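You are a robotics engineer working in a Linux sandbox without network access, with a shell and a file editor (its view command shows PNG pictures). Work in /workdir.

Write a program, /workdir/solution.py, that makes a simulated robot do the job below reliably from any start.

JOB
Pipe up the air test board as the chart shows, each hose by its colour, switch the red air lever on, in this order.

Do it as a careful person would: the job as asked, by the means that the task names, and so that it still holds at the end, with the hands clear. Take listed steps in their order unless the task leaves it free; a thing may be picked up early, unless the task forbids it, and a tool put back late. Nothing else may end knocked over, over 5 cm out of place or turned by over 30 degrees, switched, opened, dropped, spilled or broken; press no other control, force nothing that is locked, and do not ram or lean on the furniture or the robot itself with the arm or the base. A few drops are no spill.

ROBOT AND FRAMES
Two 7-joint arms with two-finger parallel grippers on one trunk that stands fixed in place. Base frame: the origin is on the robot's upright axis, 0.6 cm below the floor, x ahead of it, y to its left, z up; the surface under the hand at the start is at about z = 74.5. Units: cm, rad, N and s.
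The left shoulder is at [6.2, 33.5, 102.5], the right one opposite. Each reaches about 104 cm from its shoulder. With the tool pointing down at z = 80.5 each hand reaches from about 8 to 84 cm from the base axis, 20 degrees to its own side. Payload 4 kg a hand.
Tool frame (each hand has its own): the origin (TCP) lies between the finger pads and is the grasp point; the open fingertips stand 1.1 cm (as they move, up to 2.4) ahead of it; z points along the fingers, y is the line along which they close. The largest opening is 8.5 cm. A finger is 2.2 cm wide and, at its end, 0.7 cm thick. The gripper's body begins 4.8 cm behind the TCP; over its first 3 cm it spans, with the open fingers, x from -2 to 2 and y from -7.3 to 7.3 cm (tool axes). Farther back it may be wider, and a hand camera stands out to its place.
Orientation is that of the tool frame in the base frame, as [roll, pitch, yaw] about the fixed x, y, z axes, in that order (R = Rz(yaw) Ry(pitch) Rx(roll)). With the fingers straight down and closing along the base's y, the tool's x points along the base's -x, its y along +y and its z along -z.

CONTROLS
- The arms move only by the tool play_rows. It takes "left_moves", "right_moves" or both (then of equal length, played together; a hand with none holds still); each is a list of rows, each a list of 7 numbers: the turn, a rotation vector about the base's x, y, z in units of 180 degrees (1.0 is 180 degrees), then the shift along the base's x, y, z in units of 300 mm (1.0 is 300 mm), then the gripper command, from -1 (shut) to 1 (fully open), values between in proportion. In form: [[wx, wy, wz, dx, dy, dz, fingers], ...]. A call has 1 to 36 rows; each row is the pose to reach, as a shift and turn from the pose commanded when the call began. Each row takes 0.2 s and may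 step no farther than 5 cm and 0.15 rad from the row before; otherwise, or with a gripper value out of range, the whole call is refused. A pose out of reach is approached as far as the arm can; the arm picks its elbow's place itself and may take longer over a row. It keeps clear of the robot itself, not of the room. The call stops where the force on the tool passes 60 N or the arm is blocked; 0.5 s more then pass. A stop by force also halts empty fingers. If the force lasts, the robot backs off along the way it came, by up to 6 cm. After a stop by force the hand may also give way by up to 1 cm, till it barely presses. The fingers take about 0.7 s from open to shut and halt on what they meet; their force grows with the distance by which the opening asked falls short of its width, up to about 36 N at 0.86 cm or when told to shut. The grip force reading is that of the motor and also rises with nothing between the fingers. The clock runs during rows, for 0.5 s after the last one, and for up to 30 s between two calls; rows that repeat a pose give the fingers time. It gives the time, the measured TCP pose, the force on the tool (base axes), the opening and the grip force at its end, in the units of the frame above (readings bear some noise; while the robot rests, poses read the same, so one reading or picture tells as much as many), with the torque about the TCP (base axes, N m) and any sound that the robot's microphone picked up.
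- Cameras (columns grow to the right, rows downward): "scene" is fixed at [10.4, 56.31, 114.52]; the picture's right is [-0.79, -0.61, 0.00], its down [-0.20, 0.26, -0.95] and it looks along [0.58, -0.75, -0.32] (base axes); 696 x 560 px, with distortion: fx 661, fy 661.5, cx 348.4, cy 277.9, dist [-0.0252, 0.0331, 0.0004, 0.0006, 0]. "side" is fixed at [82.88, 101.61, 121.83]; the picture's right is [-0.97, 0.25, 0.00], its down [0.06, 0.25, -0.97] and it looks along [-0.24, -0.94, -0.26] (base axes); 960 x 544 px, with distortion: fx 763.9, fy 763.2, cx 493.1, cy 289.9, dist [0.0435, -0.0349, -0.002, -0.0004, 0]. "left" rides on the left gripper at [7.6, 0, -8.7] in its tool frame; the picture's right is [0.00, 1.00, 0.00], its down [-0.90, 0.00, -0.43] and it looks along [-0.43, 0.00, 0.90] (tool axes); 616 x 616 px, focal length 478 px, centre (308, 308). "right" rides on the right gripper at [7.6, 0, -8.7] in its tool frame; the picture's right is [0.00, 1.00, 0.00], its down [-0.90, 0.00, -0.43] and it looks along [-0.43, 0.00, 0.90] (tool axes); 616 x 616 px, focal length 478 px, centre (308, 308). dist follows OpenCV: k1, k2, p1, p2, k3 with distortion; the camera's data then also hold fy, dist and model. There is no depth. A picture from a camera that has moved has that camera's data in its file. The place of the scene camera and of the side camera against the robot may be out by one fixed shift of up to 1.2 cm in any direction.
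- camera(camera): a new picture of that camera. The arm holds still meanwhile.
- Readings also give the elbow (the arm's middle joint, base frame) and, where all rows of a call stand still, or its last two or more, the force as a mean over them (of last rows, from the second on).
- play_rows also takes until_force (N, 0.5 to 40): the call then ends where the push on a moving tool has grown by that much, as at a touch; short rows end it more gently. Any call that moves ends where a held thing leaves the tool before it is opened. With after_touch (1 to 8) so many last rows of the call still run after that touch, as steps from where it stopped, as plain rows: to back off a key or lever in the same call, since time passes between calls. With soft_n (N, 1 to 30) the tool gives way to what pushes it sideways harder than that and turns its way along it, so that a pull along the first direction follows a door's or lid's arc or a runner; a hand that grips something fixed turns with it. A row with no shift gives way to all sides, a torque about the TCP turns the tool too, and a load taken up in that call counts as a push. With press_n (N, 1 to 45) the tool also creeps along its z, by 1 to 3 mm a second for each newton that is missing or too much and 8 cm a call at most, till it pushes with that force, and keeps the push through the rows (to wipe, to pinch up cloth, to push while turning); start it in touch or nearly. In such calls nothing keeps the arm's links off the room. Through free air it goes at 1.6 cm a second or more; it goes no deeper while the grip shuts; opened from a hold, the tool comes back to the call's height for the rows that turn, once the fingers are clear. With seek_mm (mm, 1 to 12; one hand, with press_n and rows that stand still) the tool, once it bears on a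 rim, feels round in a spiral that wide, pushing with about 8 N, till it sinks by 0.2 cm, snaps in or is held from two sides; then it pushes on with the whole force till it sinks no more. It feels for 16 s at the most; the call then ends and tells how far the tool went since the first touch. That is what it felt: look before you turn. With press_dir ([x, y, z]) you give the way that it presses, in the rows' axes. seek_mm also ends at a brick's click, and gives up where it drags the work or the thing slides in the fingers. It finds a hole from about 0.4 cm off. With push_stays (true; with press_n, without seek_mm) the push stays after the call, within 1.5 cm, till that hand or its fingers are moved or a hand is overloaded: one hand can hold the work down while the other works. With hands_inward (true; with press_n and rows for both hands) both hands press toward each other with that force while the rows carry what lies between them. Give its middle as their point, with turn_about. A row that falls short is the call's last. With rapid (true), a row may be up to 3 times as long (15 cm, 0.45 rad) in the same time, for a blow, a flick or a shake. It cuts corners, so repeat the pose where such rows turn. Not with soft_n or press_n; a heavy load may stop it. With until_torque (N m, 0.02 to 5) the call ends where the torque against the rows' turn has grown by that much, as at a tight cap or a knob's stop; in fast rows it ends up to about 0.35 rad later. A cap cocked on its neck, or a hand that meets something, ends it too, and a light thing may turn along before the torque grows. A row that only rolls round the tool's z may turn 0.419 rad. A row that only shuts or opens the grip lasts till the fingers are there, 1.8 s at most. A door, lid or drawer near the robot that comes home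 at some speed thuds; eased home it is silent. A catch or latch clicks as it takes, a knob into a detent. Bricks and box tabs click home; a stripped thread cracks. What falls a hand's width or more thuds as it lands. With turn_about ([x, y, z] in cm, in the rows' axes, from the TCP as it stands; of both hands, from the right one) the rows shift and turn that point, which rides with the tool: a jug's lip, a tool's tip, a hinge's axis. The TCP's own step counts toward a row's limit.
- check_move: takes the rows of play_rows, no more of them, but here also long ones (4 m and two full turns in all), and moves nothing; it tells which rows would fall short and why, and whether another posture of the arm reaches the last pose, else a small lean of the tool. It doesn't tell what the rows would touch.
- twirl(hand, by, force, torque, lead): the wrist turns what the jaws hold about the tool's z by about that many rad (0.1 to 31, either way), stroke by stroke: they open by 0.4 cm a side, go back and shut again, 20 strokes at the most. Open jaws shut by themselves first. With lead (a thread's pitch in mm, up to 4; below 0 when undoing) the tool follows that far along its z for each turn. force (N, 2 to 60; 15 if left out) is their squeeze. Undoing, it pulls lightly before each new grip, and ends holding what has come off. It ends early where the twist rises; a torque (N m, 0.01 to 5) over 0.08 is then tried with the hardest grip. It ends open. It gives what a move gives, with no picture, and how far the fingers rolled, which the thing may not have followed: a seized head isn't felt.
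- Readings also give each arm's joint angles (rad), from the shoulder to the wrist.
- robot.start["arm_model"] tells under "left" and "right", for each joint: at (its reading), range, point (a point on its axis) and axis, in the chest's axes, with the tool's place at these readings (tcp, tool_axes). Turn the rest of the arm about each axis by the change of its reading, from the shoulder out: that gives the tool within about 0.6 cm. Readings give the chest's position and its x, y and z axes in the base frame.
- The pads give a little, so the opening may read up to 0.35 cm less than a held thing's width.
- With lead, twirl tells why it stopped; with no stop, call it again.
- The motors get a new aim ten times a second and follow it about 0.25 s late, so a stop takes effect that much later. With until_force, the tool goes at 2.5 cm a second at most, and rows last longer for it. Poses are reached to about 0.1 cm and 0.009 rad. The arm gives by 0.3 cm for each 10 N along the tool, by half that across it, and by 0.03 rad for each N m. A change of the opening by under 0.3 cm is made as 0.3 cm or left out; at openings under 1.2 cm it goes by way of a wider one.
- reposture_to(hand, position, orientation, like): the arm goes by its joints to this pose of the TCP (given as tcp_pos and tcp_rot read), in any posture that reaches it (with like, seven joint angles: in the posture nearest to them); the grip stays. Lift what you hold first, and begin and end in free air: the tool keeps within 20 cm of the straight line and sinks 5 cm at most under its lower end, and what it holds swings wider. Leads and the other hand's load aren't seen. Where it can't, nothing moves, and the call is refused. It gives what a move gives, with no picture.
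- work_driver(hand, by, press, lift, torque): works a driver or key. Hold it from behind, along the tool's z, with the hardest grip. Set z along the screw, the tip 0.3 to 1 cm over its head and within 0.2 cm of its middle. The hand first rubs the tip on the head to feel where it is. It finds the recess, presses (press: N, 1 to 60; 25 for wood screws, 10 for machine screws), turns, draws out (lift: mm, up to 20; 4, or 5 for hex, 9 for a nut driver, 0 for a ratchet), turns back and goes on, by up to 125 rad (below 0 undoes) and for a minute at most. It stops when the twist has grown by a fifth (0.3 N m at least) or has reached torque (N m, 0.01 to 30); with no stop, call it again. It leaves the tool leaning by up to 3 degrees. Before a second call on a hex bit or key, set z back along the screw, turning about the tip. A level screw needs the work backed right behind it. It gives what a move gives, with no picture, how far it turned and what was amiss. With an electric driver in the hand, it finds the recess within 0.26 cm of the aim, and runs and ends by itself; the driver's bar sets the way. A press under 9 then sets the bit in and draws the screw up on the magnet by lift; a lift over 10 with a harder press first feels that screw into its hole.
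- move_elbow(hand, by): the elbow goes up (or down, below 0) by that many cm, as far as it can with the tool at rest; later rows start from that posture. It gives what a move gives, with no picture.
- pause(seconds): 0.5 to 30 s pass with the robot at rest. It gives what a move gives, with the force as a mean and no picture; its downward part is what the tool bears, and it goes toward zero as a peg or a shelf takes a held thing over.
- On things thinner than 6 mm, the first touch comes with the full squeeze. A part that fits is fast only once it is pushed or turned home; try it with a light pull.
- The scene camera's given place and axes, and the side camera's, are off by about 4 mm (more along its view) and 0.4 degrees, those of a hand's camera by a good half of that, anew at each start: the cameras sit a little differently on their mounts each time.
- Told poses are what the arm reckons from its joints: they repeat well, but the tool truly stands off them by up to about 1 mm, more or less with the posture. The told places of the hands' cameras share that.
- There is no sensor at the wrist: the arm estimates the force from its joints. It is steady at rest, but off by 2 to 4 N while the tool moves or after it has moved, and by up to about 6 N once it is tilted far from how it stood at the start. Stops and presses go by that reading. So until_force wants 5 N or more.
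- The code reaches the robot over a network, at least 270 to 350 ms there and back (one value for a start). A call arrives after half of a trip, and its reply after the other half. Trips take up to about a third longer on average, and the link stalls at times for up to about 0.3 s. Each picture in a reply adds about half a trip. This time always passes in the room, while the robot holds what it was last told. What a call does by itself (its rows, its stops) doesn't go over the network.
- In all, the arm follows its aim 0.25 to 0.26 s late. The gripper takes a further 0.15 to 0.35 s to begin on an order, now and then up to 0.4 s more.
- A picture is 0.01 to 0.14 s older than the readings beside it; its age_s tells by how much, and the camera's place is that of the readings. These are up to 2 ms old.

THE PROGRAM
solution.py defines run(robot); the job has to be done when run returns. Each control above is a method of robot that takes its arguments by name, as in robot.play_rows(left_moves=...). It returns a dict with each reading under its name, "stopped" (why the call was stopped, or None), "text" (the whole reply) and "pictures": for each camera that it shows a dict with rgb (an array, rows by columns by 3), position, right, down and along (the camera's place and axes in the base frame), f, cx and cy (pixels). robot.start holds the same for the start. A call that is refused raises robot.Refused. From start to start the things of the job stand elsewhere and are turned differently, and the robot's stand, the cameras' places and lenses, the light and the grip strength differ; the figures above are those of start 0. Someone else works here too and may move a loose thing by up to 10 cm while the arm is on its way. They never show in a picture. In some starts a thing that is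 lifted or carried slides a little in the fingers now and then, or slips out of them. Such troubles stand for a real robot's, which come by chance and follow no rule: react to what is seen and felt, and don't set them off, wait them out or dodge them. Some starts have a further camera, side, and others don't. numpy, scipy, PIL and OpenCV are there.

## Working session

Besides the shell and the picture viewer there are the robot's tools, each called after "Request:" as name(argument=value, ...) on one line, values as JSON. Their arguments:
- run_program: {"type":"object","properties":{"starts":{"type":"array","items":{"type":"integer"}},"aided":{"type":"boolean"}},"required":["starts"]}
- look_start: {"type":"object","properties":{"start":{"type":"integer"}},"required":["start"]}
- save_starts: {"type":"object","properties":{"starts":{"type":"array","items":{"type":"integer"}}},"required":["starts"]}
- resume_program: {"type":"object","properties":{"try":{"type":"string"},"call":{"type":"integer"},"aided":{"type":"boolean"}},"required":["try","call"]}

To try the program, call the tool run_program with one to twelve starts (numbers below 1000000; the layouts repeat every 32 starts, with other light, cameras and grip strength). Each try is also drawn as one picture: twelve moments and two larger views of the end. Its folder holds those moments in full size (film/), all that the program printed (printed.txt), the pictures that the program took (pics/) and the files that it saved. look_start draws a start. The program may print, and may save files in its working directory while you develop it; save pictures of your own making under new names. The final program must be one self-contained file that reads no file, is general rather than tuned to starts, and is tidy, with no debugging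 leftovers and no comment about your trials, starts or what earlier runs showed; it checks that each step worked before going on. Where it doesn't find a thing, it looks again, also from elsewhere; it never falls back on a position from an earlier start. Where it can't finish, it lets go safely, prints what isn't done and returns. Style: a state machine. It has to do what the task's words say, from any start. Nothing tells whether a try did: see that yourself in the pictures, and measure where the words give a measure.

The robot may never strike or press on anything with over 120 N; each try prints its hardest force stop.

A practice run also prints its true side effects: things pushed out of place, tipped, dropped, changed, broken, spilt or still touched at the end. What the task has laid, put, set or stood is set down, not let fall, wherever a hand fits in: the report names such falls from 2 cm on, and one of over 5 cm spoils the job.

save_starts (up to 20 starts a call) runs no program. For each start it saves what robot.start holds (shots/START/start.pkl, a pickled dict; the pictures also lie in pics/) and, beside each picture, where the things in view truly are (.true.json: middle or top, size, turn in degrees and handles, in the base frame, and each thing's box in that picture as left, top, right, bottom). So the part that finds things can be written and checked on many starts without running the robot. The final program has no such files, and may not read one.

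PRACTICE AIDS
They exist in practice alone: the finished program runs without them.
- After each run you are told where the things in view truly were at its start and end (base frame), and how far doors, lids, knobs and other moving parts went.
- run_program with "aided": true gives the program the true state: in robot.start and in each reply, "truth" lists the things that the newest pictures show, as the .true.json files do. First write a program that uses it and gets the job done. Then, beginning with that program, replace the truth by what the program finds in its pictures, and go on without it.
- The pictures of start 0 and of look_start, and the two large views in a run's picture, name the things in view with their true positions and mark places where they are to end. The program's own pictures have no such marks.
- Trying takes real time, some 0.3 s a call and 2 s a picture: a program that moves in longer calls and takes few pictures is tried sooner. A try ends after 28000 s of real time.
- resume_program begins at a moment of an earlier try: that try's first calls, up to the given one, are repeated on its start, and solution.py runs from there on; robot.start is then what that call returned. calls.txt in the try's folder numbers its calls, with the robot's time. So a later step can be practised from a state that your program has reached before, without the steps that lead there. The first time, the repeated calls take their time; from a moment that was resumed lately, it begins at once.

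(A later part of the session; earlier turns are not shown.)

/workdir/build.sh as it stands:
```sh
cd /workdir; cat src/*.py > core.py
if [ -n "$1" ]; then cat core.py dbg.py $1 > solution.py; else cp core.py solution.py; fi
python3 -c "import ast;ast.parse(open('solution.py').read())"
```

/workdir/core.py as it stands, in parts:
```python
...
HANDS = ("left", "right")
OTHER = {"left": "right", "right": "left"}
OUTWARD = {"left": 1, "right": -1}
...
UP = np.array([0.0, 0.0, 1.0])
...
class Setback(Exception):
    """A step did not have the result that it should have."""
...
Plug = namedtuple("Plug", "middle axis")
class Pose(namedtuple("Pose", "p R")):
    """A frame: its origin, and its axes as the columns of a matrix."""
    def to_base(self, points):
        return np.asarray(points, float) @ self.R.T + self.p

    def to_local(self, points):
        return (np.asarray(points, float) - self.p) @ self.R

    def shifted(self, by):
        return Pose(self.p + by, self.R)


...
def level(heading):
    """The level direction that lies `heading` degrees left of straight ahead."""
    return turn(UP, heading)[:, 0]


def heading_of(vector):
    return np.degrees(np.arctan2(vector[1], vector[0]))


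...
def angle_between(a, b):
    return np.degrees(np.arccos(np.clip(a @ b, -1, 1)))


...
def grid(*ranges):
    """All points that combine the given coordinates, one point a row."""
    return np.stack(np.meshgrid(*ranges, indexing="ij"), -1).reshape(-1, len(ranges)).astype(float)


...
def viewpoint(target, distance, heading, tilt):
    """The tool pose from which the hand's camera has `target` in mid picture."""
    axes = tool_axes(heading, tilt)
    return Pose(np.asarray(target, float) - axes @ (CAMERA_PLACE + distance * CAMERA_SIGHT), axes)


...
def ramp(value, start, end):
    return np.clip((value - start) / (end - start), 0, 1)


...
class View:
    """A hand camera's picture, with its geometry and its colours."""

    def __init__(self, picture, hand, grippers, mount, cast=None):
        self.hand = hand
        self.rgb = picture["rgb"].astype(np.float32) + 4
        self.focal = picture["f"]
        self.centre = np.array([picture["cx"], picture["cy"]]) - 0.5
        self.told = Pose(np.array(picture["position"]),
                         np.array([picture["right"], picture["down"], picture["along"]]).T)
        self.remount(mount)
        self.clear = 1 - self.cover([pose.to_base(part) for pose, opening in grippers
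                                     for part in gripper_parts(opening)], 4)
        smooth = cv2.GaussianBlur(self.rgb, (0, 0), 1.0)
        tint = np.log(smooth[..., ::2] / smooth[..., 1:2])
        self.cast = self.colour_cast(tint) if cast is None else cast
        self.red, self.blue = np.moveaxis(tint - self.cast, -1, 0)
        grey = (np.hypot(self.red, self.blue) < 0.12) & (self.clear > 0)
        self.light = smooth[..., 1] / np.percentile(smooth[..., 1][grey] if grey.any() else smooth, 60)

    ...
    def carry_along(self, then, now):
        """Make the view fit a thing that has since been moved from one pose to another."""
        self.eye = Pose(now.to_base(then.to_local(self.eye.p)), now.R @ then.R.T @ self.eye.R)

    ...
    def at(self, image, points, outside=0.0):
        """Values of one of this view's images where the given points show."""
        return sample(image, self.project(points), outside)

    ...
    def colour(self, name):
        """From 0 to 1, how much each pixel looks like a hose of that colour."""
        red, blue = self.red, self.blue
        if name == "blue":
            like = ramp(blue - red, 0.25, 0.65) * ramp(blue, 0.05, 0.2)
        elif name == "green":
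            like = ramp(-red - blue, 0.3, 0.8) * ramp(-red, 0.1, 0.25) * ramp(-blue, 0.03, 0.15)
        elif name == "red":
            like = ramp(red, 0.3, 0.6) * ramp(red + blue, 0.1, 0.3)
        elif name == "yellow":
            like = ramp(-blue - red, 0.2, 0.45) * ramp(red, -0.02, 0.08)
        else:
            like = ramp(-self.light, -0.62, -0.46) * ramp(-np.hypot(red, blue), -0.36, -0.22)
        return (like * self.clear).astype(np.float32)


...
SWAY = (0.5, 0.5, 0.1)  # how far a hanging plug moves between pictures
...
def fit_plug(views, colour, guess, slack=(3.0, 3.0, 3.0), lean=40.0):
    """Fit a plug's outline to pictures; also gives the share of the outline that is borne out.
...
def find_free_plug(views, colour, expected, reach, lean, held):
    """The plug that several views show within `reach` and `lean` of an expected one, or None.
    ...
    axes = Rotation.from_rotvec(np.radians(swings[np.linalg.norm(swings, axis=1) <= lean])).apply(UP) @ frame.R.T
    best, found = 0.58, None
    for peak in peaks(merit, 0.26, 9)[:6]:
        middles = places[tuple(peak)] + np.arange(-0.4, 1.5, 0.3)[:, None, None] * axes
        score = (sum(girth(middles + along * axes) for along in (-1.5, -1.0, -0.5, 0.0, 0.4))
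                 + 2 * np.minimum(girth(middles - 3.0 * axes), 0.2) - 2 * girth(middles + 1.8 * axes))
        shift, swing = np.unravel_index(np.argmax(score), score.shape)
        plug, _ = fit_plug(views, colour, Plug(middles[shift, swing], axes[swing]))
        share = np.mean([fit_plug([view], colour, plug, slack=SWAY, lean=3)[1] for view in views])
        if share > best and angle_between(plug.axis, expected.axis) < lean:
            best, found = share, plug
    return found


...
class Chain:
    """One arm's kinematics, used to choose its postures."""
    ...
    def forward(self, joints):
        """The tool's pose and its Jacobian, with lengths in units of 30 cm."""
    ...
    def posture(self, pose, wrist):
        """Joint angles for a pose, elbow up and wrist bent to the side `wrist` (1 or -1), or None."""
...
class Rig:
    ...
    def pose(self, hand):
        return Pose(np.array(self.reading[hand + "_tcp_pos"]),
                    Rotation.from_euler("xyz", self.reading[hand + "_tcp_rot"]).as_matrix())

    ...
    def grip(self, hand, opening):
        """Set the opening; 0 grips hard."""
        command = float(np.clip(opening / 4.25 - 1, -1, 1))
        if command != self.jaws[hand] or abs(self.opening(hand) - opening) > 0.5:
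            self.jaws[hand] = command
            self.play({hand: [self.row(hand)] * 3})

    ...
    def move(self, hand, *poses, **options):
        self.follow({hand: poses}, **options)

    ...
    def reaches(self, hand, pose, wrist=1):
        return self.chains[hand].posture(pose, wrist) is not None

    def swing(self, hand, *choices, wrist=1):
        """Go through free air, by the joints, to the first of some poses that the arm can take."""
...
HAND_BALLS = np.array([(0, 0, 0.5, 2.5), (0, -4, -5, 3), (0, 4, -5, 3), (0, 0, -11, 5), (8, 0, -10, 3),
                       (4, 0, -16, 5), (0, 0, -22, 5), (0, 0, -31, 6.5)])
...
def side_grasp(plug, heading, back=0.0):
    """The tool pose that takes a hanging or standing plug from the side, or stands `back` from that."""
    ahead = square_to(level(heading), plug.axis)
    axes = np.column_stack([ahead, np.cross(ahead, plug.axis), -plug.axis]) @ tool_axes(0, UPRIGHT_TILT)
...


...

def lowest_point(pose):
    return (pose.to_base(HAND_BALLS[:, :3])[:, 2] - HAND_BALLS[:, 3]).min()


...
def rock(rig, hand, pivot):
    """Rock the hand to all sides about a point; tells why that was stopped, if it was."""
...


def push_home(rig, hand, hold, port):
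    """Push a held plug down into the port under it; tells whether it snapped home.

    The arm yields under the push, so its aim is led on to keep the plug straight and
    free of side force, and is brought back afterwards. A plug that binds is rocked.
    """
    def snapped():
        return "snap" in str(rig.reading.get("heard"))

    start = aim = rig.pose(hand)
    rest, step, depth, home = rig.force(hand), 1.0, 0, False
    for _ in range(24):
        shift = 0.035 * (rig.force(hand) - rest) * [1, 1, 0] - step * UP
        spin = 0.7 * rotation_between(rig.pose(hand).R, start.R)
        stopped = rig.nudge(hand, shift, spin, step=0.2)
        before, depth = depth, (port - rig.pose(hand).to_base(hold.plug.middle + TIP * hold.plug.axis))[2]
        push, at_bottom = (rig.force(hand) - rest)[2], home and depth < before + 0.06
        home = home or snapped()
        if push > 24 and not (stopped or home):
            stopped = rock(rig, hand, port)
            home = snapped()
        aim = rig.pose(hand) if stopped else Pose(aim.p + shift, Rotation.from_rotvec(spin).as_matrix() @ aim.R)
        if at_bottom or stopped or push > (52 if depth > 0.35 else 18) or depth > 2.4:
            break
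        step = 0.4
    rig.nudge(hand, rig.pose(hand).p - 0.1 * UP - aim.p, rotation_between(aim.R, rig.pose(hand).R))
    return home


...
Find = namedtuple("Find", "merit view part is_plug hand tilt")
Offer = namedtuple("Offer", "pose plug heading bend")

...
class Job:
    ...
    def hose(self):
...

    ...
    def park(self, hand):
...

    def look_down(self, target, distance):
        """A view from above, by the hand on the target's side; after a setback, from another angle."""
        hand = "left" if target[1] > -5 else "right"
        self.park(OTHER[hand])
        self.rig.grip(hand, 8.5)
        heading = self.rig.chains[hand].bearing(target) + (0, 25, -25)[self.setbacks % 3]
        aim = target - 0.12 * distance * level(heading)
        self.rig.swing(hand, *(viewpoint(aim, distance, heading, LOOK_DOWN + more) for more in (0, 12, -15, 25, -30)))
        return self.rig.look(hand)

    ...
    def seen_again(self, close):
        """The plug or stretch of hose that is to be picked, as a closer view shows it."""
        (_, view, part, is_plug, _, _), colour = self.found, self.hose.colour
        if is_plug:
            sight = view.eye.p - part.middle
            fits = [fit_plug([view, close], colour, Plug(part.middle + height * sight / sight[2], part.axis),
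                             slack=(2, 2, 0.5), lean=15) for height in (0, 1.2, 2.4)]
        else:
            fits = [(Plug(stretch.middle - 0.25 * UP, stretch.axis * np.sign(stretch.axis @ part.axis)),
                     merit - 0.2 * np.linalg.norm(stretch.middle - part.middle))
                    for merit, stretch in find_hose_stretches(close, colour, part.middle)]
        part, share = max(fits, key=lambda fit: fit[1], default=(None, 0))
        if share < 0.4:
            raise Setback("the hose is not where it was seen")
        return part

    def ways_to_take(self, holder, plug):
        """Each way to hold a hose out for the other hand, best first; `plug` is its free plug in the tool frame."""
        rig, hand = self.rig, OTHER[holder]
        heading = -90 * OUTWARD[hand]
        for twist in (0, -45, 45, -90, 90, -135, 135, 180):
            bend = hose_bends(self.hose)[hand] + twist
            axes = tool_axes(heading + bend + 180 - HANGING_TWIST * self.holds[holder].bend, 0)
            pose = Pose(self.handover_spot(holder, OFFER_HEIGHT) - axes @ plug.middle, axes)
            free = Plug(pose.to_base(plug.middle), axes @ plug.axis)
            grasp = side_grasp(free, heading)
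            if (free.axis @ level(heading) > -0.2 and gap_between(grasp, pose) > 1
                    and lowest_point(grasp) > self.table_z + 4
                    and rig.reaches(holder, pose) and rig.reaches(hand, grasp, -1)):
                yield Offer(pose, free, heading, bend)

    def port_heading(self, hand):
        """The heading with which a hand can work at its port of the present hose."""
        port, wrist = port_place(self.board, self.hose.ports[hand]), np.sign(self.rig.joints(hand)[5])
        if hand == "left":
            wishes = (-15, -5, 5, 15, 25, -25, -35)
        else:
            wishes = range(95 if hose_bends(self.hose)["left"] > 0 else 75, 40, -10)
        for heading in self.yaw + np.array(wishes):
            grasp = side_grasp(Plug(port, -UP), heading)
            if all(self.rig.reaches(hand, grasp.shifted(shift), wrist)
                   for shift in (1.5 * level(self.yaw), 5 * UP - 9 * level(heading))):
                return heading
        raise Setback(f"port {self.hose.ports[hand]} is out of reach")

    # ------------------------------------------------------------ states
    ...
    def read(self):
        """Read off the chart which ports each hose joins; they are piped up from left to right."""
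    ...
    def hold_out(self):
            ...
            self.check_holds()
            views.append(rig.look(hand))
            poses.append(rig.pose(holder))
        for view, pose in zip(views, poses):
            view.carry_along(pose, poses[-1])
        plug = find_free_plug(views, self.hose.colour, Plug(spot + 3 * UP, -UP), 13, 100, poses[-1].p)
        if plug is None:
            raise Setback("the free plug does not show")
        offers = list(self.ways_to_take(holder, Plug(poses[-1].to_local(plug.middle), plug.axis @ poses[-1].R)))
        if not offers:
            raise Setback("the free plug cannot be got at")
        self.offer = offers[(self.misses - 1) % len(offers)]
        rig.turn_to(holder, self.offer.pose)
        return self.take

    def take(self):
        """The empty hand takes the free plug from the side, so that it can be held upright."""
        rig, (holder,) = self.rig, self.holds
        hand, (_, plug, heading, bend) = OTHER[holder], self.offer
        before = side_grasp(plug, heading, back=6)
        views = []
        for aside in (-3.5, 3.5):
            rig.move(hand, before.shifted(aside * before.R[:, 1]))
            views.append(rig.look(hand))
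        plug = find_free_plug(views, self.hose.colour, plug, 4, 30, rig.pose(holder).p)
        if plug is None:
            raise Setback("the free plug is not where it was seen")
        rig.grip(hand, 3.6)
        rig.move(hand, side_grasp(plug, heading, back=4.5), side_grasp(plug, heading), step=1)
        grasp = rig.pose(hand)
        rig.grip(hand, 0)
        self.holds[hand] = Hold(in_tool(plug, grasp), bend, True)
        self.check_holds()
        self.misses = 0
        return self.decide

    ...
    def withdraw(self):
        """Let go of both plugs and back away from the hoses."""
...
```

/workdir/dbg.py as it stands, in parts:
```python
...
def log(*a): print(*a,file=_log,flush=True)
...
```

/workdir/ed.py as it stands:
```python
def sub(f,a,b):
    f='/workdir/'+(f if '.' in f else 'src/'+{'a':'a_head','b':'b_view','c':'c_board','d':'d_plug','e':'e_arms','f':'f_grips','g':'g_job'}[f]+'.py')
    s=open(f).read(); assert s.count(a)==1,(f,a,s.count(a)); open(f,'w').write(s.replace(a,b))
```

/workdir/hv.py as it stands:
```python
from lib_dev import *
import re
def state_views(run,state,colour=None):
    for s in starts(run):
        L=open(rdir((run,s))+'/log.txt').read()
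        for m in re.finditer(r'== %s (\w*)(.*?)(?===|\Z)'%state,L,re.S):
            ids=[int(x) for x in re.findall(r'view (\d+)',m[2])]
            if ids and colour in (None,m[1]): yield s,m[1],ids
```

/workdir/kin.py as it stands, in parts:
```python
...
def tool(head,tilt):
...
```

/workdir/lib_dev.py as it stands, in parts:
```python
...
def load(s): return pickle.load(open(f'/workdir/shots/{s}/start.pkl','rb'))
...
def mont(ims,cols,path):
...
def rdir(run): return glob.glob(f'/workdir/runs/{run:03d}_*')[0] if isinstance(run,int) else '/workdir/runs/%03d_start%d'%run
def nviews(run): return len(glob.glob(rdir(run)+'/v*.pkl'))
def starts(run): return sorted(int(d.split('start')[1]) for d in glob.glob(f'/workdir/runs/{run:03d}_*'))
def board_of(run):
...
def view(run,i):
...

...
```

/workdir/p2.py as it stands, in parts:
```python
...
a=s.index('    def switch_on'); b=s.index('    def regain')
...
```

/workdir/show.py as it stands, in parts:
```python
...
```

View /workdir/v/a.png

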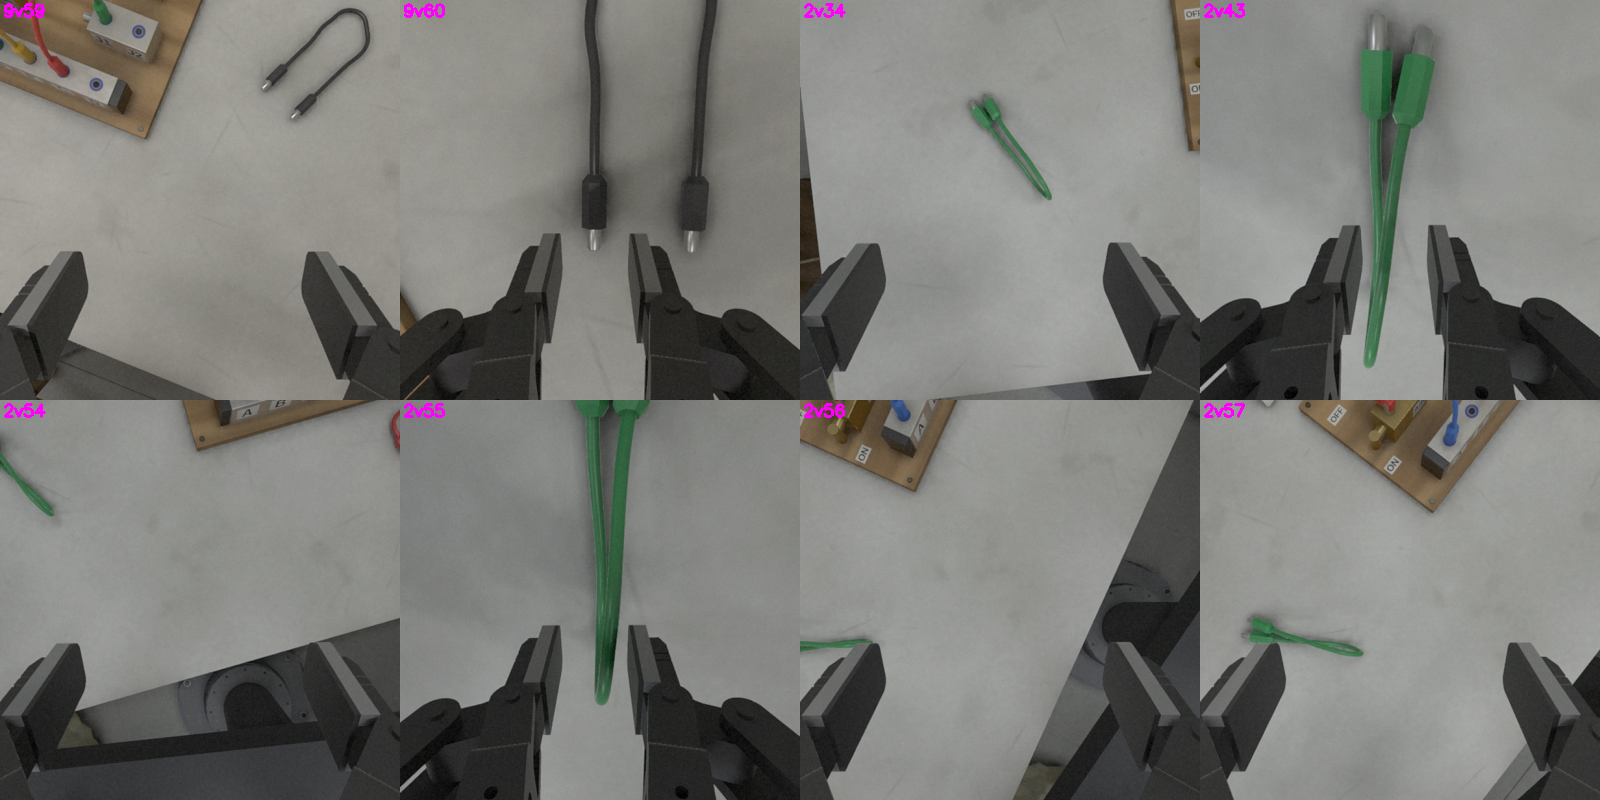

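```bash
cd /workdir && sed -n '/#263 view/,/== line_up green/p' runs/016_start2/log.txt | sed -n '/== pick/,$p' | grep -E "==|find_free|op (0|1)\..*q" | cut -c1-110 | awk '/==/{n=0} n++<3' | head -30; cat > t5.py <<'E'
from hv import *
from core import *
ims=[];ms=[];m2=[]
for r,s,i in ((16,9,60),(16,9,59),(14,0,65),(15,3,nviews((15,3))-1),(15,3,nviews((15,3))-4)):
    v=view((r,s),i); R=lambda a:cv2.resize(a,(320,320),interpolation=cv2.INTER_AREA)
    ims.append(R(v.im)); ms.append(R((v.colour('black')*255).astype(np.uint8)))
    l=v.light/np.minimum(cv2.morphologyEx(v.light,cv2.MORPH_CLOSE,np.ones((65,65),np.uint8)),1.1)
    m2.append(R((255*v.clear*ramp(-l,-.66,-.5)*ramp(-np.hypot(v.red,v.blue),-.36,-.22)).astype(np.uint8)))
    if i==60: print(v.light[310,255:350:4]); print(l[310,255:350:4]); print(np.hypot(v.red,v.blue)[310,255:350:4])
mont(ims+ms+m2,5,'v/a.png')
E
python3 t5.py
```

```text
== pick green (next call 296)
  #303 play t715 l [58.18, 35.82, 76.05] F [0.0, 0.8, 8.2] op 0.45 q [-0.05  0.84  0.01  1.58  0.    0.71 -0.6
  #304 play t720 l [43.89, 35.63, 105.83] F [0.0, -0.8, 1.1] op 0.45 q [-0.07  0.18  0.02  1.62 -0.01  1.35 -0
== hold_out green (next call 305)
  #305 play t724 l [40.41, -5.61, 106.21] F [-1.8, 1.0, 1.1] op 0.45 q [ 0.7   0.52 -0.25  1.13  0.12  1.5  -1
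  #306 repo t727 l [40.42, -5.51, 106.26] F [0.6, -3.1, -0.1] op 0.45 q [ 0.83  0.5  -0.01  1.13  0.    1.5  -
== take green (next call 317)
     find_free_plug in tool [-3.9  0.2 14.1] [0.47 0.07 0.88] bend 90 err [ 0.01  0.07 -0.02] exp err [0.   0.
  #323 play t766 r [44.87, -3.1, 90.18] F [-3.3, -0.4, 1.3] op 1.36 q [ 0.05  0.82 -0.02  1.79  1.99 -1.26 -1.
== let_go green (next call 324)
== hold_out green (next call 328)
  #328 play t780 r [46.31, -1.95, 89.63] F [-0.3, -0.9, -1.2] op 1.36 q [ 0.35  0.52  0.07  2.01  1.91 -0.69 -
  #329 play t782 r [46.33, -1.89, 89.69] F [-1.0, 1.3, 0.3] op 1.36 q [ 0.58  0.41  0.08  2.11  1.86 -0.29 -1.
== take green (next call 346)
     find_free_plug in tool [ 5.4 -4.5 12.8] [-0.45  0.06  0.89] bend -45 err [0.09 0.02 0.04] exp err [ 0.4  
  #352 play t830 l [43.76, -16.34, 90.06] F [1.2, -0.6, -0.5] op 1.47 q [ 0.29  1.04 -0.22  1.9   1.23 -1.19 -
== line_up green (next call 353)
[0.7  0.67 0.67 0.61 0.55 0.51 0.41 0.23 0.23 0.21 0.21 0.21 0.21 0.18 0.17 0.17 0.29 0.36 0.43 0.48 0.53 0.57 0.59 0.62]
[0.9  0.89 0.9  0.88 0.81 0.77 0.63 0.36 0.35 0.32 0.32 0.32 0.32 0.28 0.26 0.27 0.45 0.55 0.67 0.73 0.81 0.87 0.91 0.94]
[0.02 0.01 0.01 0.01 0.01 0.01 0.03 0.05 0.02 0.02 0.05 0.02 0.06 0.05 0.1  0.03 0.05 0.03 0.03 0.05 0.02 0.04 0.03 0.03]
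```

View /workdir/v/a.png

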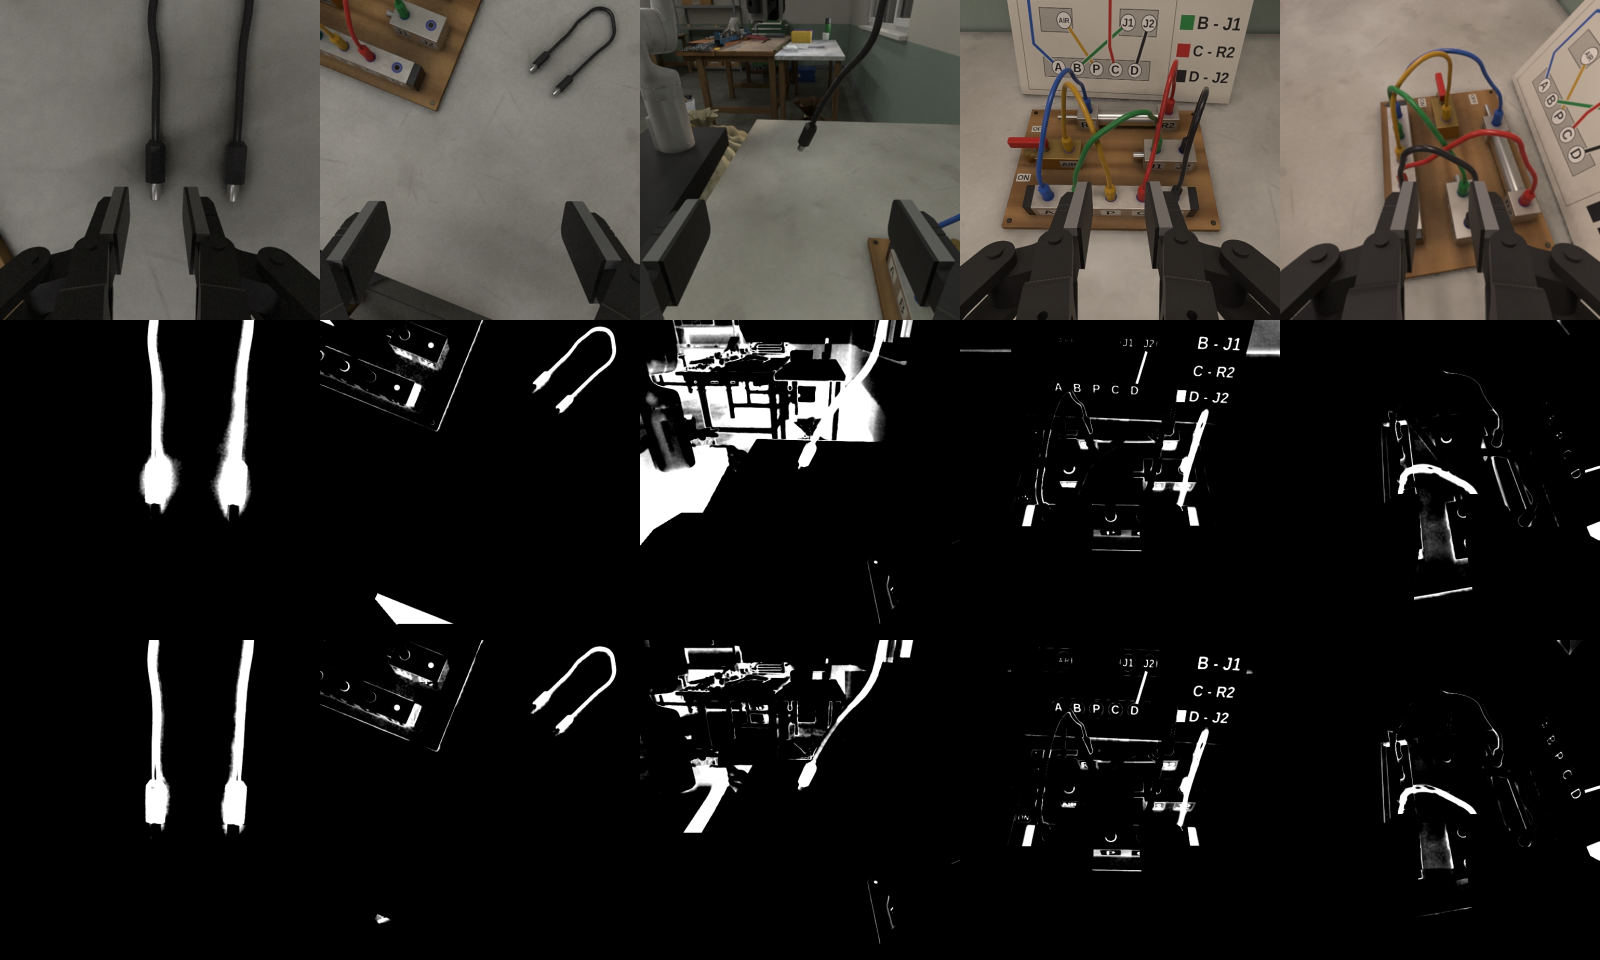

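```bash
cd /workdir && cat > t9.py <<'E'
# share of the lying plug's outline in pick's close views and the find view before, for mask variants
from hv import *
import core,sys
from core import *
old=View.colour
def mk(a,b,cap):
    def colour(v,name):
        if name!='black' or a is None: return old(v,name)
        l=v.light/np.minimum(cv2.morphologyEx(v.light,cv2.MORPH_CLOSE,np.ones((65,65),np.uint8)),cap)
        return (v.clear*ramp(-l,-a,-b)*ramp(-np.hypot(v.red,v.blue),-.36,-.22)).astype(np.float32)
    return colour
V=[[],[]]
for run in (14,15,16):
    for s,c,ids in state_views(run,'pick','black'):
        v=view((run,s),ids[0]); T=[t for t in v.d['truth'] if t['name']=='black hose plug']
        t=min(T,key=lambda t:np.linalg.norm(t['centre']-v.tool.p)); p=Plug(np.array(t['centre']),level(t['yaw']-90))
        V[0].append((v,p)); V[1].append((view((run,s),ids[0]-1),p))
for var in ((None,0,0),(.66,.5,1.1),(.62,.46,1.1),(.58,.44,1.1),(.54,.42,1.1)):
    View.colour=mk(*var); print(var)
    for L in V: print('  ',np.sort([fit_plug([v],'black',p,slack=(1,1,.05),lean=8)[1] for v,p in L]))
E
python3 t9.py
```

```text
(None, 0, 0)
   [0.21 0.34 0.43 0.48 0.48 0.48 0.53 0.55 0.55 0.57 0.59 0.59 0.6  0.6  0.64 0.67 0.67 0.74 0.78 0.79 0.81 0.81 0.83]
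   [0.   0.57 0.81 0.84 0.84 0.86 0.86 0.86 0.86 0.86 0.86 0.86 0.86 0.86 0.86 0.86 0.88 0.9  0.9  0.9  0.9  0.9  0.93]
(0.66, 0.5, 1.1)
   [0.53 0.55 0.59 0.6  0.64 0.67 0.69 0.69 0.71 0.72 0.72 0.74 0.78 0.84 0.84 0.84 0.86 0.88 0.88 0.88 0.88 0.9  0.91]
   [0.   0.57 0.81 0.83 0.83 0.84 0.84 0.84 0.86 0.86 0.86 0.86 0.86 0.86 0.86 0.86 0.86 0.86 0.88 0.88 0.88 0.88 0.9 ]
(0.62, 0.46, 1.1)
   [0.33 0.57 0.62 0.66 0.71 0.72 0.72 0.74 0.78 0.78 0.83 0.83 0.83 0.83 0.86 0.86 0.88 0.88 0.88 0.88 0.88 0.93 0.93]
   [0.   0.64 0.84 0.84 0.84 0.86 0.86 0.86 0.86 0.86 0.86 0.86 0.86 0.88 0.88 0.88 0.9  0.9  0.9  0.9  0.9  0.9  0.93]
(0.58, 0.44, 1.1)
   [0.29 0.6  0.64 0.72 0.76 0.78 0.78 0.78 0.81 0.83 0.84 0.84 0.86 0.86 0.86 0.88 0.88 0.88 0.88 0.88 0.88 0.93 0.95]
   [0.   0.67 0.81 0.84 0.84 0.86 0.86 0.86 0.86 0.86 0.86 0.86 0.88 0.88 0.88 0.9  0.9  0.9  0.9  0.9  0.91 0.91 0.93]
(0.54, 0.42, 1.1)
   [0.28 0.67 0.71 0.79 0.81 0.84 0.84 0.86 0.86 0.88 0.88 0.88 0.88 0.88 0.88 0.88 0.88 0.9  0.9  0.9  0.91 0.93 0.93]
   [0.   0.71 0.78 0.84 0.84 0.86 0.86 0.86 0.86 0.86 0.86 0.88 0.88 0.88 0.9  0.9  0.9  0.9  0.91 0.91 0.91 0.93 0.93]
```

```bash
cd /workdir && cat > t10.py <<'E'
from hv import *
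from core import *
import sys
for run in map(int,sys.argv[1:]):
  for s in starts(run):
    L=open(rdir((run,s))+'/log.txt').read(); ch=Chain(load(s%32),'left'); b=board_of((run,s)); o=[]
    for m in re.finditer(r'== line_up (\w+)((?:(?!== line_up).)*?)== withdraw(.*?)==',L,re.S):
        Q=[np.array(x.split(),float) for x in re.findall(r' l \[.*? q \[(.*?)\]',m[2]+m[3])]
        if Q[0][5]>0 or min(abs(q[5]) for q in Q)<.4:
            q=Q[-2]; p=ch.forward(q)[0]; mine=ch.posture(p,np.sign(Q[0][5]))
            o.append('%s hd%.0f J6 %.2f/%.2f/%.2f J3 %.1f mine %s'%(m[1][:3],heading_of(p.R[:,1])+90-heading_of(b.R[:,0]),Q[0][5],q[5],Q[-1][5],q[2],None if mine is None else '%.2f'%mine[5]))
    print(run,s,b.p[:2].round(),'%.0f'%heading_of(b.R[:,0]),' | '.join(o))
E
python3 t10.py 15 16; grep -c "out of reach, appr" runs/01[56]*/log.txt | tr '\n' ' '; grep -m1 "#530 play" runs/016_start9/log.txt | cut -c110-500
```

```text
15 0 [ 53. -18.] -4 red hd-15 J6 0.81/0.43/0.66 J3 0.4 mine 0.12 | bla hd-15 J6 0.80/0.41/0.71 J3 0.4 mine 0.07
15 3 [55. -1.] -1 red hd-15 J6 0.81/1.05/0.82 J3 -0.4 mine 0.54 | bla hd-15 J6 0.79/0.86/0.78 J3 -0.1 mine 0.40
15 4 [ 58. -31.] -11 yel hd-14 J6 0.62/0.34/0.51 J3 0.3 mine 0.09 | blu hd-16 J6 1.75/1.17/1.32 J3 -1.0 mine 0.33 | gre hd-15 J6 1.68/1.14/1.31 J3 -1.0 mine 0.21 | red hd-15 J6 0.58/0.24/0.53 J3 0.5 mine 0.11 | bla hd-16 J6 0.61/0.39/0.62 J3 0.3 mine 0.32
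15 5 [57. -8.] -5 gre hd-15 J6 -0.61/-0.81/-0.37 J3 0.2 mine -0.89 | red hd-15 J6 0.75/0.83/0.67 J3 -0.1 mine 0.46 | bla hd-15 J6 0.73/0.67/0.64 J3 0.1 mine 0.33
15 6 [ 53. -14.] -1 red hd-14 J6 0.80/0.48/0.69 J3 0.4 mine 0.15 | bla hd-15 J6 0.82/0.40/0.73 J3 0.5 mine 0.05
16 1 [ 51. -13.] -1 red hd-15 J6 1.29/1.04/1.10 J3 -0.4 mine 0.17 | bla hd-15 J6 0.85/0.50/0.78 J3 0.4 mine 0.03
16 2 [63. -5.] 10 red hd-14 J6 0.58/0.48/0.66 J3 0.4 mine 0.15 | bla hd-15 J6 0.58/0.13/0.58 J3 0.8 mine 0.04
16 7 [53. -6.] -3 red hd-14 J6 0.84/0.87/0.78 J3 -0.1 mine 0.42 | bla hd-15 J6 0.83/0.78/0.78 J3 -0.0 mine 0.30
16 8 [55. -0.] -3 red hd-15 J6 0.78/1.07/0.74 J3 -0.4 mine 0.65 | bla hd-14 J6 0.76/0.91/0.74 J3 -0.2 mine 0.50
16 9 [62. -5.] 7 gre hd-15 J6 1.67/1.44/1.49 J3 -1.0 mine 0.47 | red hd-15 J6 0.58/0.53/0.65 J3 0.3 mine 0.20 | bla hd-15 J6 0.58/-0.07/-0.02 J3 1.0 mine 0.09
16 10 [ 57. -10.] 3 red hd-15 J6 0.74/0.47/0.66 J3 0.4 mine 0.18 | bla hd-15 J6 0.73/0.38/0.72 J3 0.5 mine 0.05
16 11 [60.  6.] 12 gre hd-15 J6 1.68/1.55/1.52 J3 -0.9 mine 0.74 | bla hd-16 J6 0.59/0.78/0.77 J3 0.0 mine 0.31
16 14 [61.  1.] -9 yel hd-15 J6 -0.90/-0.87/-0.30 J3 -0.0 mine -0.87 | gre hd-5 J6 -0.49/-0.84/-0.32 J3 0.3 mine -0.92 | red hd-15 J6 0.61/0.98/0.54 J3 -0.5 mine 0.79 | bla hd-15 J6 0.67/0.89/0.54 J3 -0.4 mine 0.65
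runs/015_start0/log.txt:0 runs/015_start3/log.txt:0 runs/015_start4/log.txt:0 runs/015_start5/log.txt:0 runs/015_start6/log.txt:0 runs/016_start1/log.txt:0 runs/016_start10/log.txt:0 runs/016_start11/log.txt:0 runs/016_start14/log.txt:0 runs/016_start2/log.txt:0 runs/016_start7/log.txt:0 runs/016_start8/log.txt:0 runs/016_start9/log.txt:5  -2.36] {'left hand out of reach, approached as far as the arm can': "row 9 (row 9: the arm would meet the robot's body; short by 1.2 cm and 0.0 rad)"}
```

```bash
cd /workdir && cat > p3.py <<'E'
from ed import sub
sub('b','''            like = ramp(-self.light, -0.62, -0.46) * ramp(''','''            surroundings = cv2.morphologyEx(self.light, cv2.MORPH_CLOSE, np.ones((65, 65), np.uint8))
            like = ramp(-self.light / np.minimum(surroundings, 1.1), -0.64, -0.46) * ramp(''')
sub('g','''        if share < 0.4:''','''        if share < 0.3:''')
sub('g','''        """The heading with which a hand can work at its port of the present hose."""''','''        """The heading with which a hand can work at its port of the present hose, if possible with a bent wrist."""''')
sub('g','''        for heading in self.yaw + np.array(wishes):
            grasp = side_grasp(Plug(port, -UP), heading)
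            if all(self.rig.reaches(hand, grasp.shifted(shift), wrist)
                   for shift in (1.5 * level(self.yaw), 5 * UP - 9 * level(heading))):
                return heading
        raise Setback(f"port {self.hose.ports[hand]} is out of reach")
''','''        bends = {}
        for heading in self.yaw + np.array(wishes):
            postures = [self.rig.chains[hand].posture(side_grasp(Plug(port + shift, -UP), heading), wrist)
                        for shift in (1.5 * level(self.yaw), 5 * UP - 9 * level(heading))]
            if all(joints is not None for joints in postures):
                bends[heading] = min(abs(postures[0][5]), 0.3)
        if not bends:
            raise Setback(f"port {self.hose.ports[hand]} is out of reach")
        return max(bends, key=bends.get)
''')
sub('g','''        self.park(OTHER[hand])
        self.rig.swing(hand, *(viewpoint(target, distance, heading + aside''','''        self.park(OTHER[hand])
        self.rig.grip(hand, 8.5)
        self.rig.swing(hand, *(viewpoint(target, distance, heading + aside''')
sub('f','''        if push > 24 and not (stopped or home):
            stopped = rock(rig, hand, port)
            home = snapped()
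''','''        if push > 24 and not (stopped or at_bottom):
            stopped = rock(rig, hand, port)
            home = home or snapped()
''')
E
python3 p3.py; sh build.sh e5.py
for r in 14 15 16; do python3 t6.py $r black; done
cat > t11.py <<'E'
from hv import *
import sys
from core import *
from multiprocessing import Pool
def one(a):
    run,s,c,ids,tid,miss=a
    vs=[view((run,s),i) for i in ids]; hand=vs[0].hand; h=OTHER[hand]
    ps=[Pose(*v.d['grippers'][HANDS.index(h)][0]) for v in vs]
    for v,p in zip(vs,ps): v.carry_along(p,ps[-1])
    spot=vs[-1].eye.to_base([0,0,32])
    p=find_free_plug(vs,c,Plug(spot+3*UP,-UP),13,100,ps[-1].p)
    if p is None: return None
    span=np.arange(-13,13,.4); G=p.middle+5*UP+grid(span,span,span)
    H=G[np.min([v.at(v.colour(c),G) for v in vs],axis=0)>.5]
    P=Pose(*view((run,s),tid).d['grippers'][HANDS.index(h)][0])
    return dict(name='%d:%d%s%d'%(run,s,c[:3],ids[0]),miss=miss,hand=hand,plug=Plug(P.to_base(ps[-1].to_local(p.middle)),P.R@(p.axis@ps[-1].R)),H=P.to_base(ps[-1].to_local(H)))
A=[]
for run in (14,16):
  for s in starts(run):
    L=open(rdir((run,s))+'/log.txt').read()
    for m in re.finditer(r'== hold_out (\w+)((?:(?!==).)*)== take((?:(?!==).)*)',L,re.S):
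        A.append((run,s,m[1],[int(x) for x in re.findall(r'view (\d+)',m[2])],int(re.search(r'view (\d+)',m[3])[1]),'SETBACK' in m[3]))
with Pool(2) as P: R=[r for r in P.map(one,A) if r]
pickle.dump(R,open('v/hulls.pkl','wb')); print(len(A),len(R))
E
python3 t11.py; cat > t12.py <<'E'
from hv import *
from core import *
R=pickle.load(open('v/hulls.pkl','rb')); ims=[np.full((500,500,3),255,np.uint8) for _ in range(3)]
for r in sorted(R,key=lambda r:r['miss']):
    g=side_grasp(r['plug'],-90*OUTWARD[r['hand']]); L=g.to_local(r['H'])
    col=(255,0,0) if r['miss'] else (0,0,200)
    for p in L:
        if 'bla' in r['name']: cv2.circle(ims[2],(int(300+p[2]*18),int(400-p[0]*18)),0,col); continue
        cv2.circle(ims[0],(int(300+p[2]*18),int(400-p[0]*18)),int(r['miss']),col); cv2.circle(ims[1],(int(300+p[2]*18),int(250-p[1]*18)),int(r['miss']),col)
for x,y,z,rad in HAND_BALLS:
    cv2.circle(ims[0],(int(300+z*18),int(400-x*18)),int(rad*18),(0,160,0)); cv2.circle(ims[1],(int(300+z*18),int(250-y*18)),int(rad*18),(0,160,0))
mont(ims,3,'v/a.png'); print([r['name'] for r in R if r['miss']])
E
python3 t12.py
```

```text
hold_out 23 bad [('1bla77', np.float64(0.4773766947631016)), ('4bla72', np.float64(0.35895303601489376))]
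 shares [0.79 0.82 0.82 0.89 0.89 0.89 0.9  0.9  0.91 0.91 0.92 0.92] false [0.33 0.37 0.41 0.43 0.43 0.44 0.47 0.49] t 1.3387455940246582
take 5 bad []
 shares [0.84 0.89 0.91 0.91 0.92] false [0 0 0 0 0] t 0.1513042449951172
hold_out 10 bad []
 shares [0.92 0.92 0.93 0.93 0.93 0.93 0.93 0.93 0.93 0.94] false [0.   0.   0.   0.   0.   0.   0.   0.45] t 0.9333858489990234
take 10 bad [('6bla62', np.float64(0.7483301472454006))]
 shares [0.66 0.73 0.78 0.85 0.9  0.91 0.91 0.91 0.92 0.93] false [0.   0.   0.   0.   0.   0.   0.33 0.45] t 0.3315558433532715
hold_out 16 bad [('14bla64', np.float64(0.5230033297815753)), ('14bla69', np.float64(0.308594896223432))]
 shares [0.91 0.92 0.92 0.92 0.92 0.93 0.93 0.93 0.93 0.93 0.93 0.93] false [0 0 0 0 0 0 0 0] t 0.6561377048492432
take 16 bad [('10bla72', np.float64(0.3432334463252735)), ('14bla67', np.float64(0.31932249197705664)), ('14bla72', np.float64(0.48547934097351414))]
 shares [0.72 0.82 0.83 0.84 0.84 0.85 0.85 0.86 0.88 0.91 0.91 0.91] false [0.   0.   0.29 0.34 0.34 0.36 0.36 0.39] t 0.31783294677734375
137 137
['14:1red52', '14:1red57', '16:1red52', '16:1red57', '16:11red54']
```

View /workdir/v/a.png

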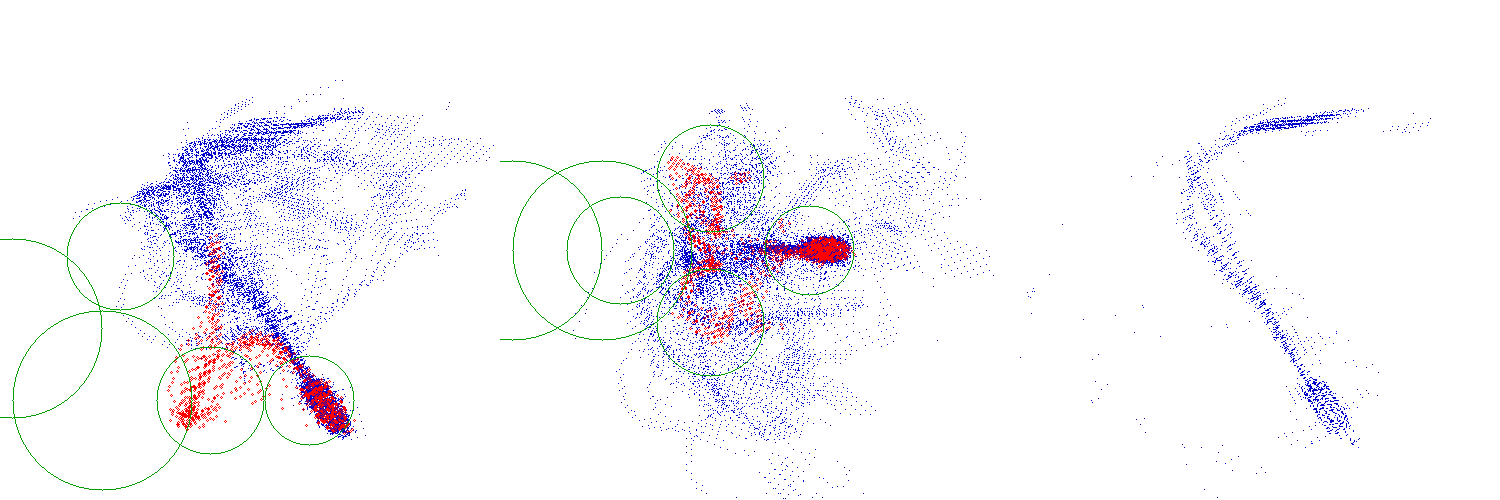

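```bash
cd /workdir && cat > t12.py <<'E'
from hv import *
from core import *
R=pickle.load(open('v/hulls.pkl','rb'))
for r in R:
    g=side_grasp(r['plug'],-90*OUTWARD[r['hand']]); L=g.to_local(r['H'])
    n=(np.linalg.norm(L[:,None]-HAND_BALLS[:,:3],axis=-1)<HAND_BALLS[:,3]).sum(0)
    if n[1:].sum()>2 or r['miss']: print(r['name'],r['miss'],n,len(L))
E
python3 t12.py; sed -n '/view 63 /,/find_free/p' runs/015_start6/log.txt | cut -c1-150; sed -n '/view 58 /,/SETBACK/p' runs/016_start11/log.txt | cut -c1-150; python3 show.py 390 4 15:6:v62,v63 16:11:v56,v58
```

```text
14:0yel10 False [59  0  0  0  4  0  0  0] 153
14:1yel10 False [53  0  0  0 15  0  0  0] 158
14:1red52 True [95  0 58  8  0  0  0  0] 238
14:1red57 True [92 78  0  9  0  0  0  0] 265
16:1yel10 False [44  0  0  0 16  0  0  0] 138
16:1red52 True [86  0 27  3  0  0  0  0] 189
16:1red57 True [77 44  0  4  0  0  0  0] 192
16:7yel10 False [39  0  0  0  3  0  0  0] 90
16:8blu22 False [67  0  0  0  5  0  0  0] 217
16:9bla79 False [89  0  0  4  0  0  0  0] 205
16:11yel17 False [76  0  0  0  9  0  0  0] 230
16:11red54 True [93  0 43  0  0  0  0  0] 196
16:11red59 False [87  0  8  0  0  0  0  0] 192
16:14bla69 False [88  0  0  3  0  0  0  0] 180
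  #400 view 63 left
     fit_plug 2 [ 37.98 -17.79  90.3 ] [-0.63  0.12 -0.77] 0.26 err [-0.02 -0.19  0.  ]
     fit_plug 1 [ 38.01 -17.82  90.31] [-0.69  0.13 -0.71] 0.33 err [ 0.01 -0.22  0.01]
     fit_plug 1 [ 37.98 -17.79  90.29] [-0.63  0.11 -0.77] 0.91 err [-0.02 -0.19 -0.01]
     find_free_plug in tool [ 5.6 -4.4 18.7] [-0.63 -0.15  0.76] bend 90 err [-0.02 -0.19  0.  ] exp err [ 0.02 -0.4  -0.12]
  #344 view 58 left
     fit_plug 2 [ 43.81 -17.96  88.42] [-0.47 -0.17 -0.86] 0.74 err [-0.09 -0.06 -0.08]
     fit_plug 1 [ 43.89 -17.85  88.47] [-0.47 -0.2  -0.86] 0.93 err [-0.01  0.05 -0.03]
     fit_plug 1 [ 43.84 -17.93  88.49] [-0.47 -0.16 -0.87] 0.76 err [-0.06 -0.03 -0.01]
     find_free_plug in tool [ 1.  -5.5 10.9] [-0.44 -0.24  0.86] bend 90 err [-0.09 -0.06 -0.08] exp err [ 0.1  -0.1  -0.06]
  #345 play t784 l [41.32, -10.85, 90.63] F [1.5, -3.5, -1.7] op 3.65 q [ 0.33  0.84 -0.05  1.87  1.62 -1.15 -1.02] 
  #346 play t787 l [44.52, -16.65, 89.79] F [0.3, -1.6, -1.6] op 3.65 q [ 0.39  0.93 -0.08  1.7   1.58 -1.09 -1.1 ] 
  #347 play t788 l [44.53, -16.62, 89.8] F [-0.1, -1.8, -1.7] op 0.0 q [ 0.39  0.93 -0.08  1.7   1.58 -1.09 -1.1 ] 
!! SETBACK the left hand has lost its hold
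```

View /workdir/v/a.png

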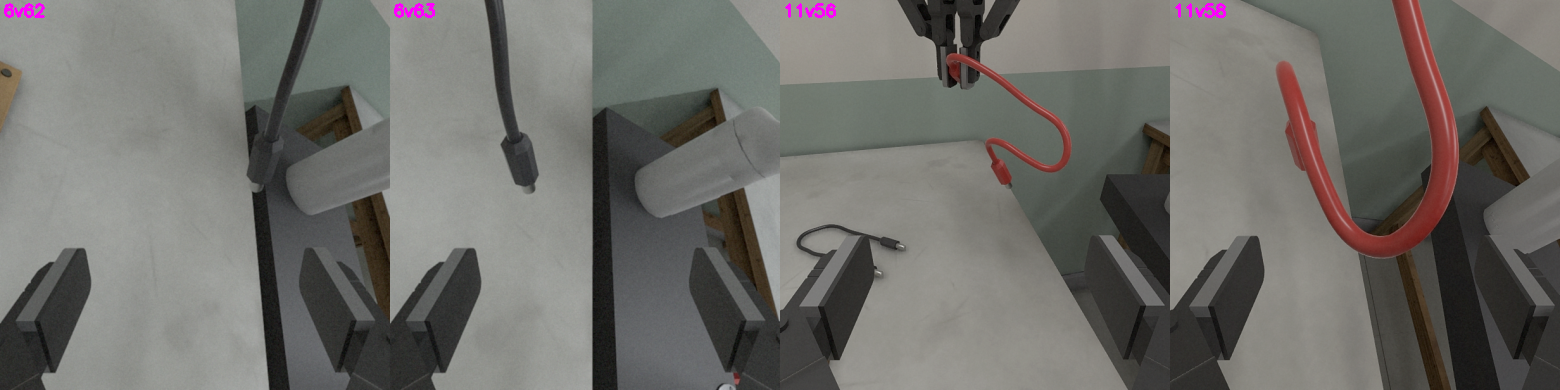

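```bash
cd /workdir && cat > p4.py <<'E'
from ed import sub
sub('d','''        share = np.mean([fit_plug([view], colour, plug, slack=SWAY, lean=3)[1] for view in views])
        if share > best and angle_between(plug.axis, expected.axis) < lean:
            best, found = share, plug
    return found
''','''        shares = [fit_plug([view], colour, plug, slack=SWAY, lean=3)[1] for view in views]
        clear = [view for view, share in zip(views, shares) if share > 0.55]
        if len(clear) > 1 and np.mean(shares) > best and angle_between(plug.axis, expected.axis) < lean:
            best, found = np.mean(shares), fit_plug(clear, colour, plug)[0]
    return found


def hose_points(views, colour, around):
    """The points around a place that have a colour in every view."""
    span = np.arange(-13, 13, 0.4)
    points = around + grid(span, span, span)
    return points[np.min([view.at(view.colour(colour), points) for view in views], axis=0) > 0.5]
''')
sub('f','''def lowest_point(pose):''','''def count_within(pose, points):
    """How many of some points lie within a hand, its fingertips apart."""
    apart = np.linalg.norm(pose.to_local(points)[:, None] - HAND_BALLS[1:, :3], axis=-1)
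    return np.sum((apart < HAND_BALLS[1:, 3]).any(axis=1))


def lowest_point(pose):''')
sub('g','''Offer = namedtuple("Offer", "pose plug heading bend")''','''Offer = namedtuple("Offer", "pose plug heading bend snags")''')
sub('g','''    def ways_to_take(self, holder, plug):
        """Each way to hold a hose out for the other hand, best first; `plug` is its free plug in the tool frame."""
        rig, hand = self.rig, OTHER[holder]
        heading = -90 * OUTWARD[hand]
''','''    def ways_to_take(self, holder, plug, points):
        """Each way to offer a hanging hose, given by its free plug and points on it; the least twisted first."""
        rig, hand = self.rig, OTHER[holder]
        heading, now = -90 * OUTWARD[hand], rig.pose(holder)
        plug, points = Plug(now.to_local(plug.middle), plug.axis @ now.R), now.to_local(points)
''')
sub('g','''yield Offer(pose, free, heading, bend)''','''yield Offer(pose, free, heading, bend, count_within(grasp, pose.to_base(points)) > 18)''')
sub('g','''        offers = list(self.ways_to_take(holder, Plug(poses[-1].to_local(plug.middle), plug.axis @ poses[-1].R)))
''','''        offers = sorted(self.ways_to_take(holder, plug, hose_points(views, self.hose.colour, plug.middle)),
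                        key=lambda offer: offer.snags)
''')
sub('g','''(_, plug, heading, bend) = OTHER[holder]''','''(_, plug, heading, bend, _) = OTHER[holder]''')
sub('g','''        for aside in (-3.5, 3.5):
            rig.move(hand, before.shifted(aside * before.R[:, 1]))
''','''        for toward_robot in (7, 2.5, -2):
            x, y, z = toward_robot * OUTWARD[hand] * before.R[:, 1]
            rig.move(hand, before.shifted([x, y, max(z, -2)]))
''')
E
python3 p4.py; sh build.sh e5.py; python3 -m pyflakes core.py 2>/dev/null | head
```

```text
(no output)
```

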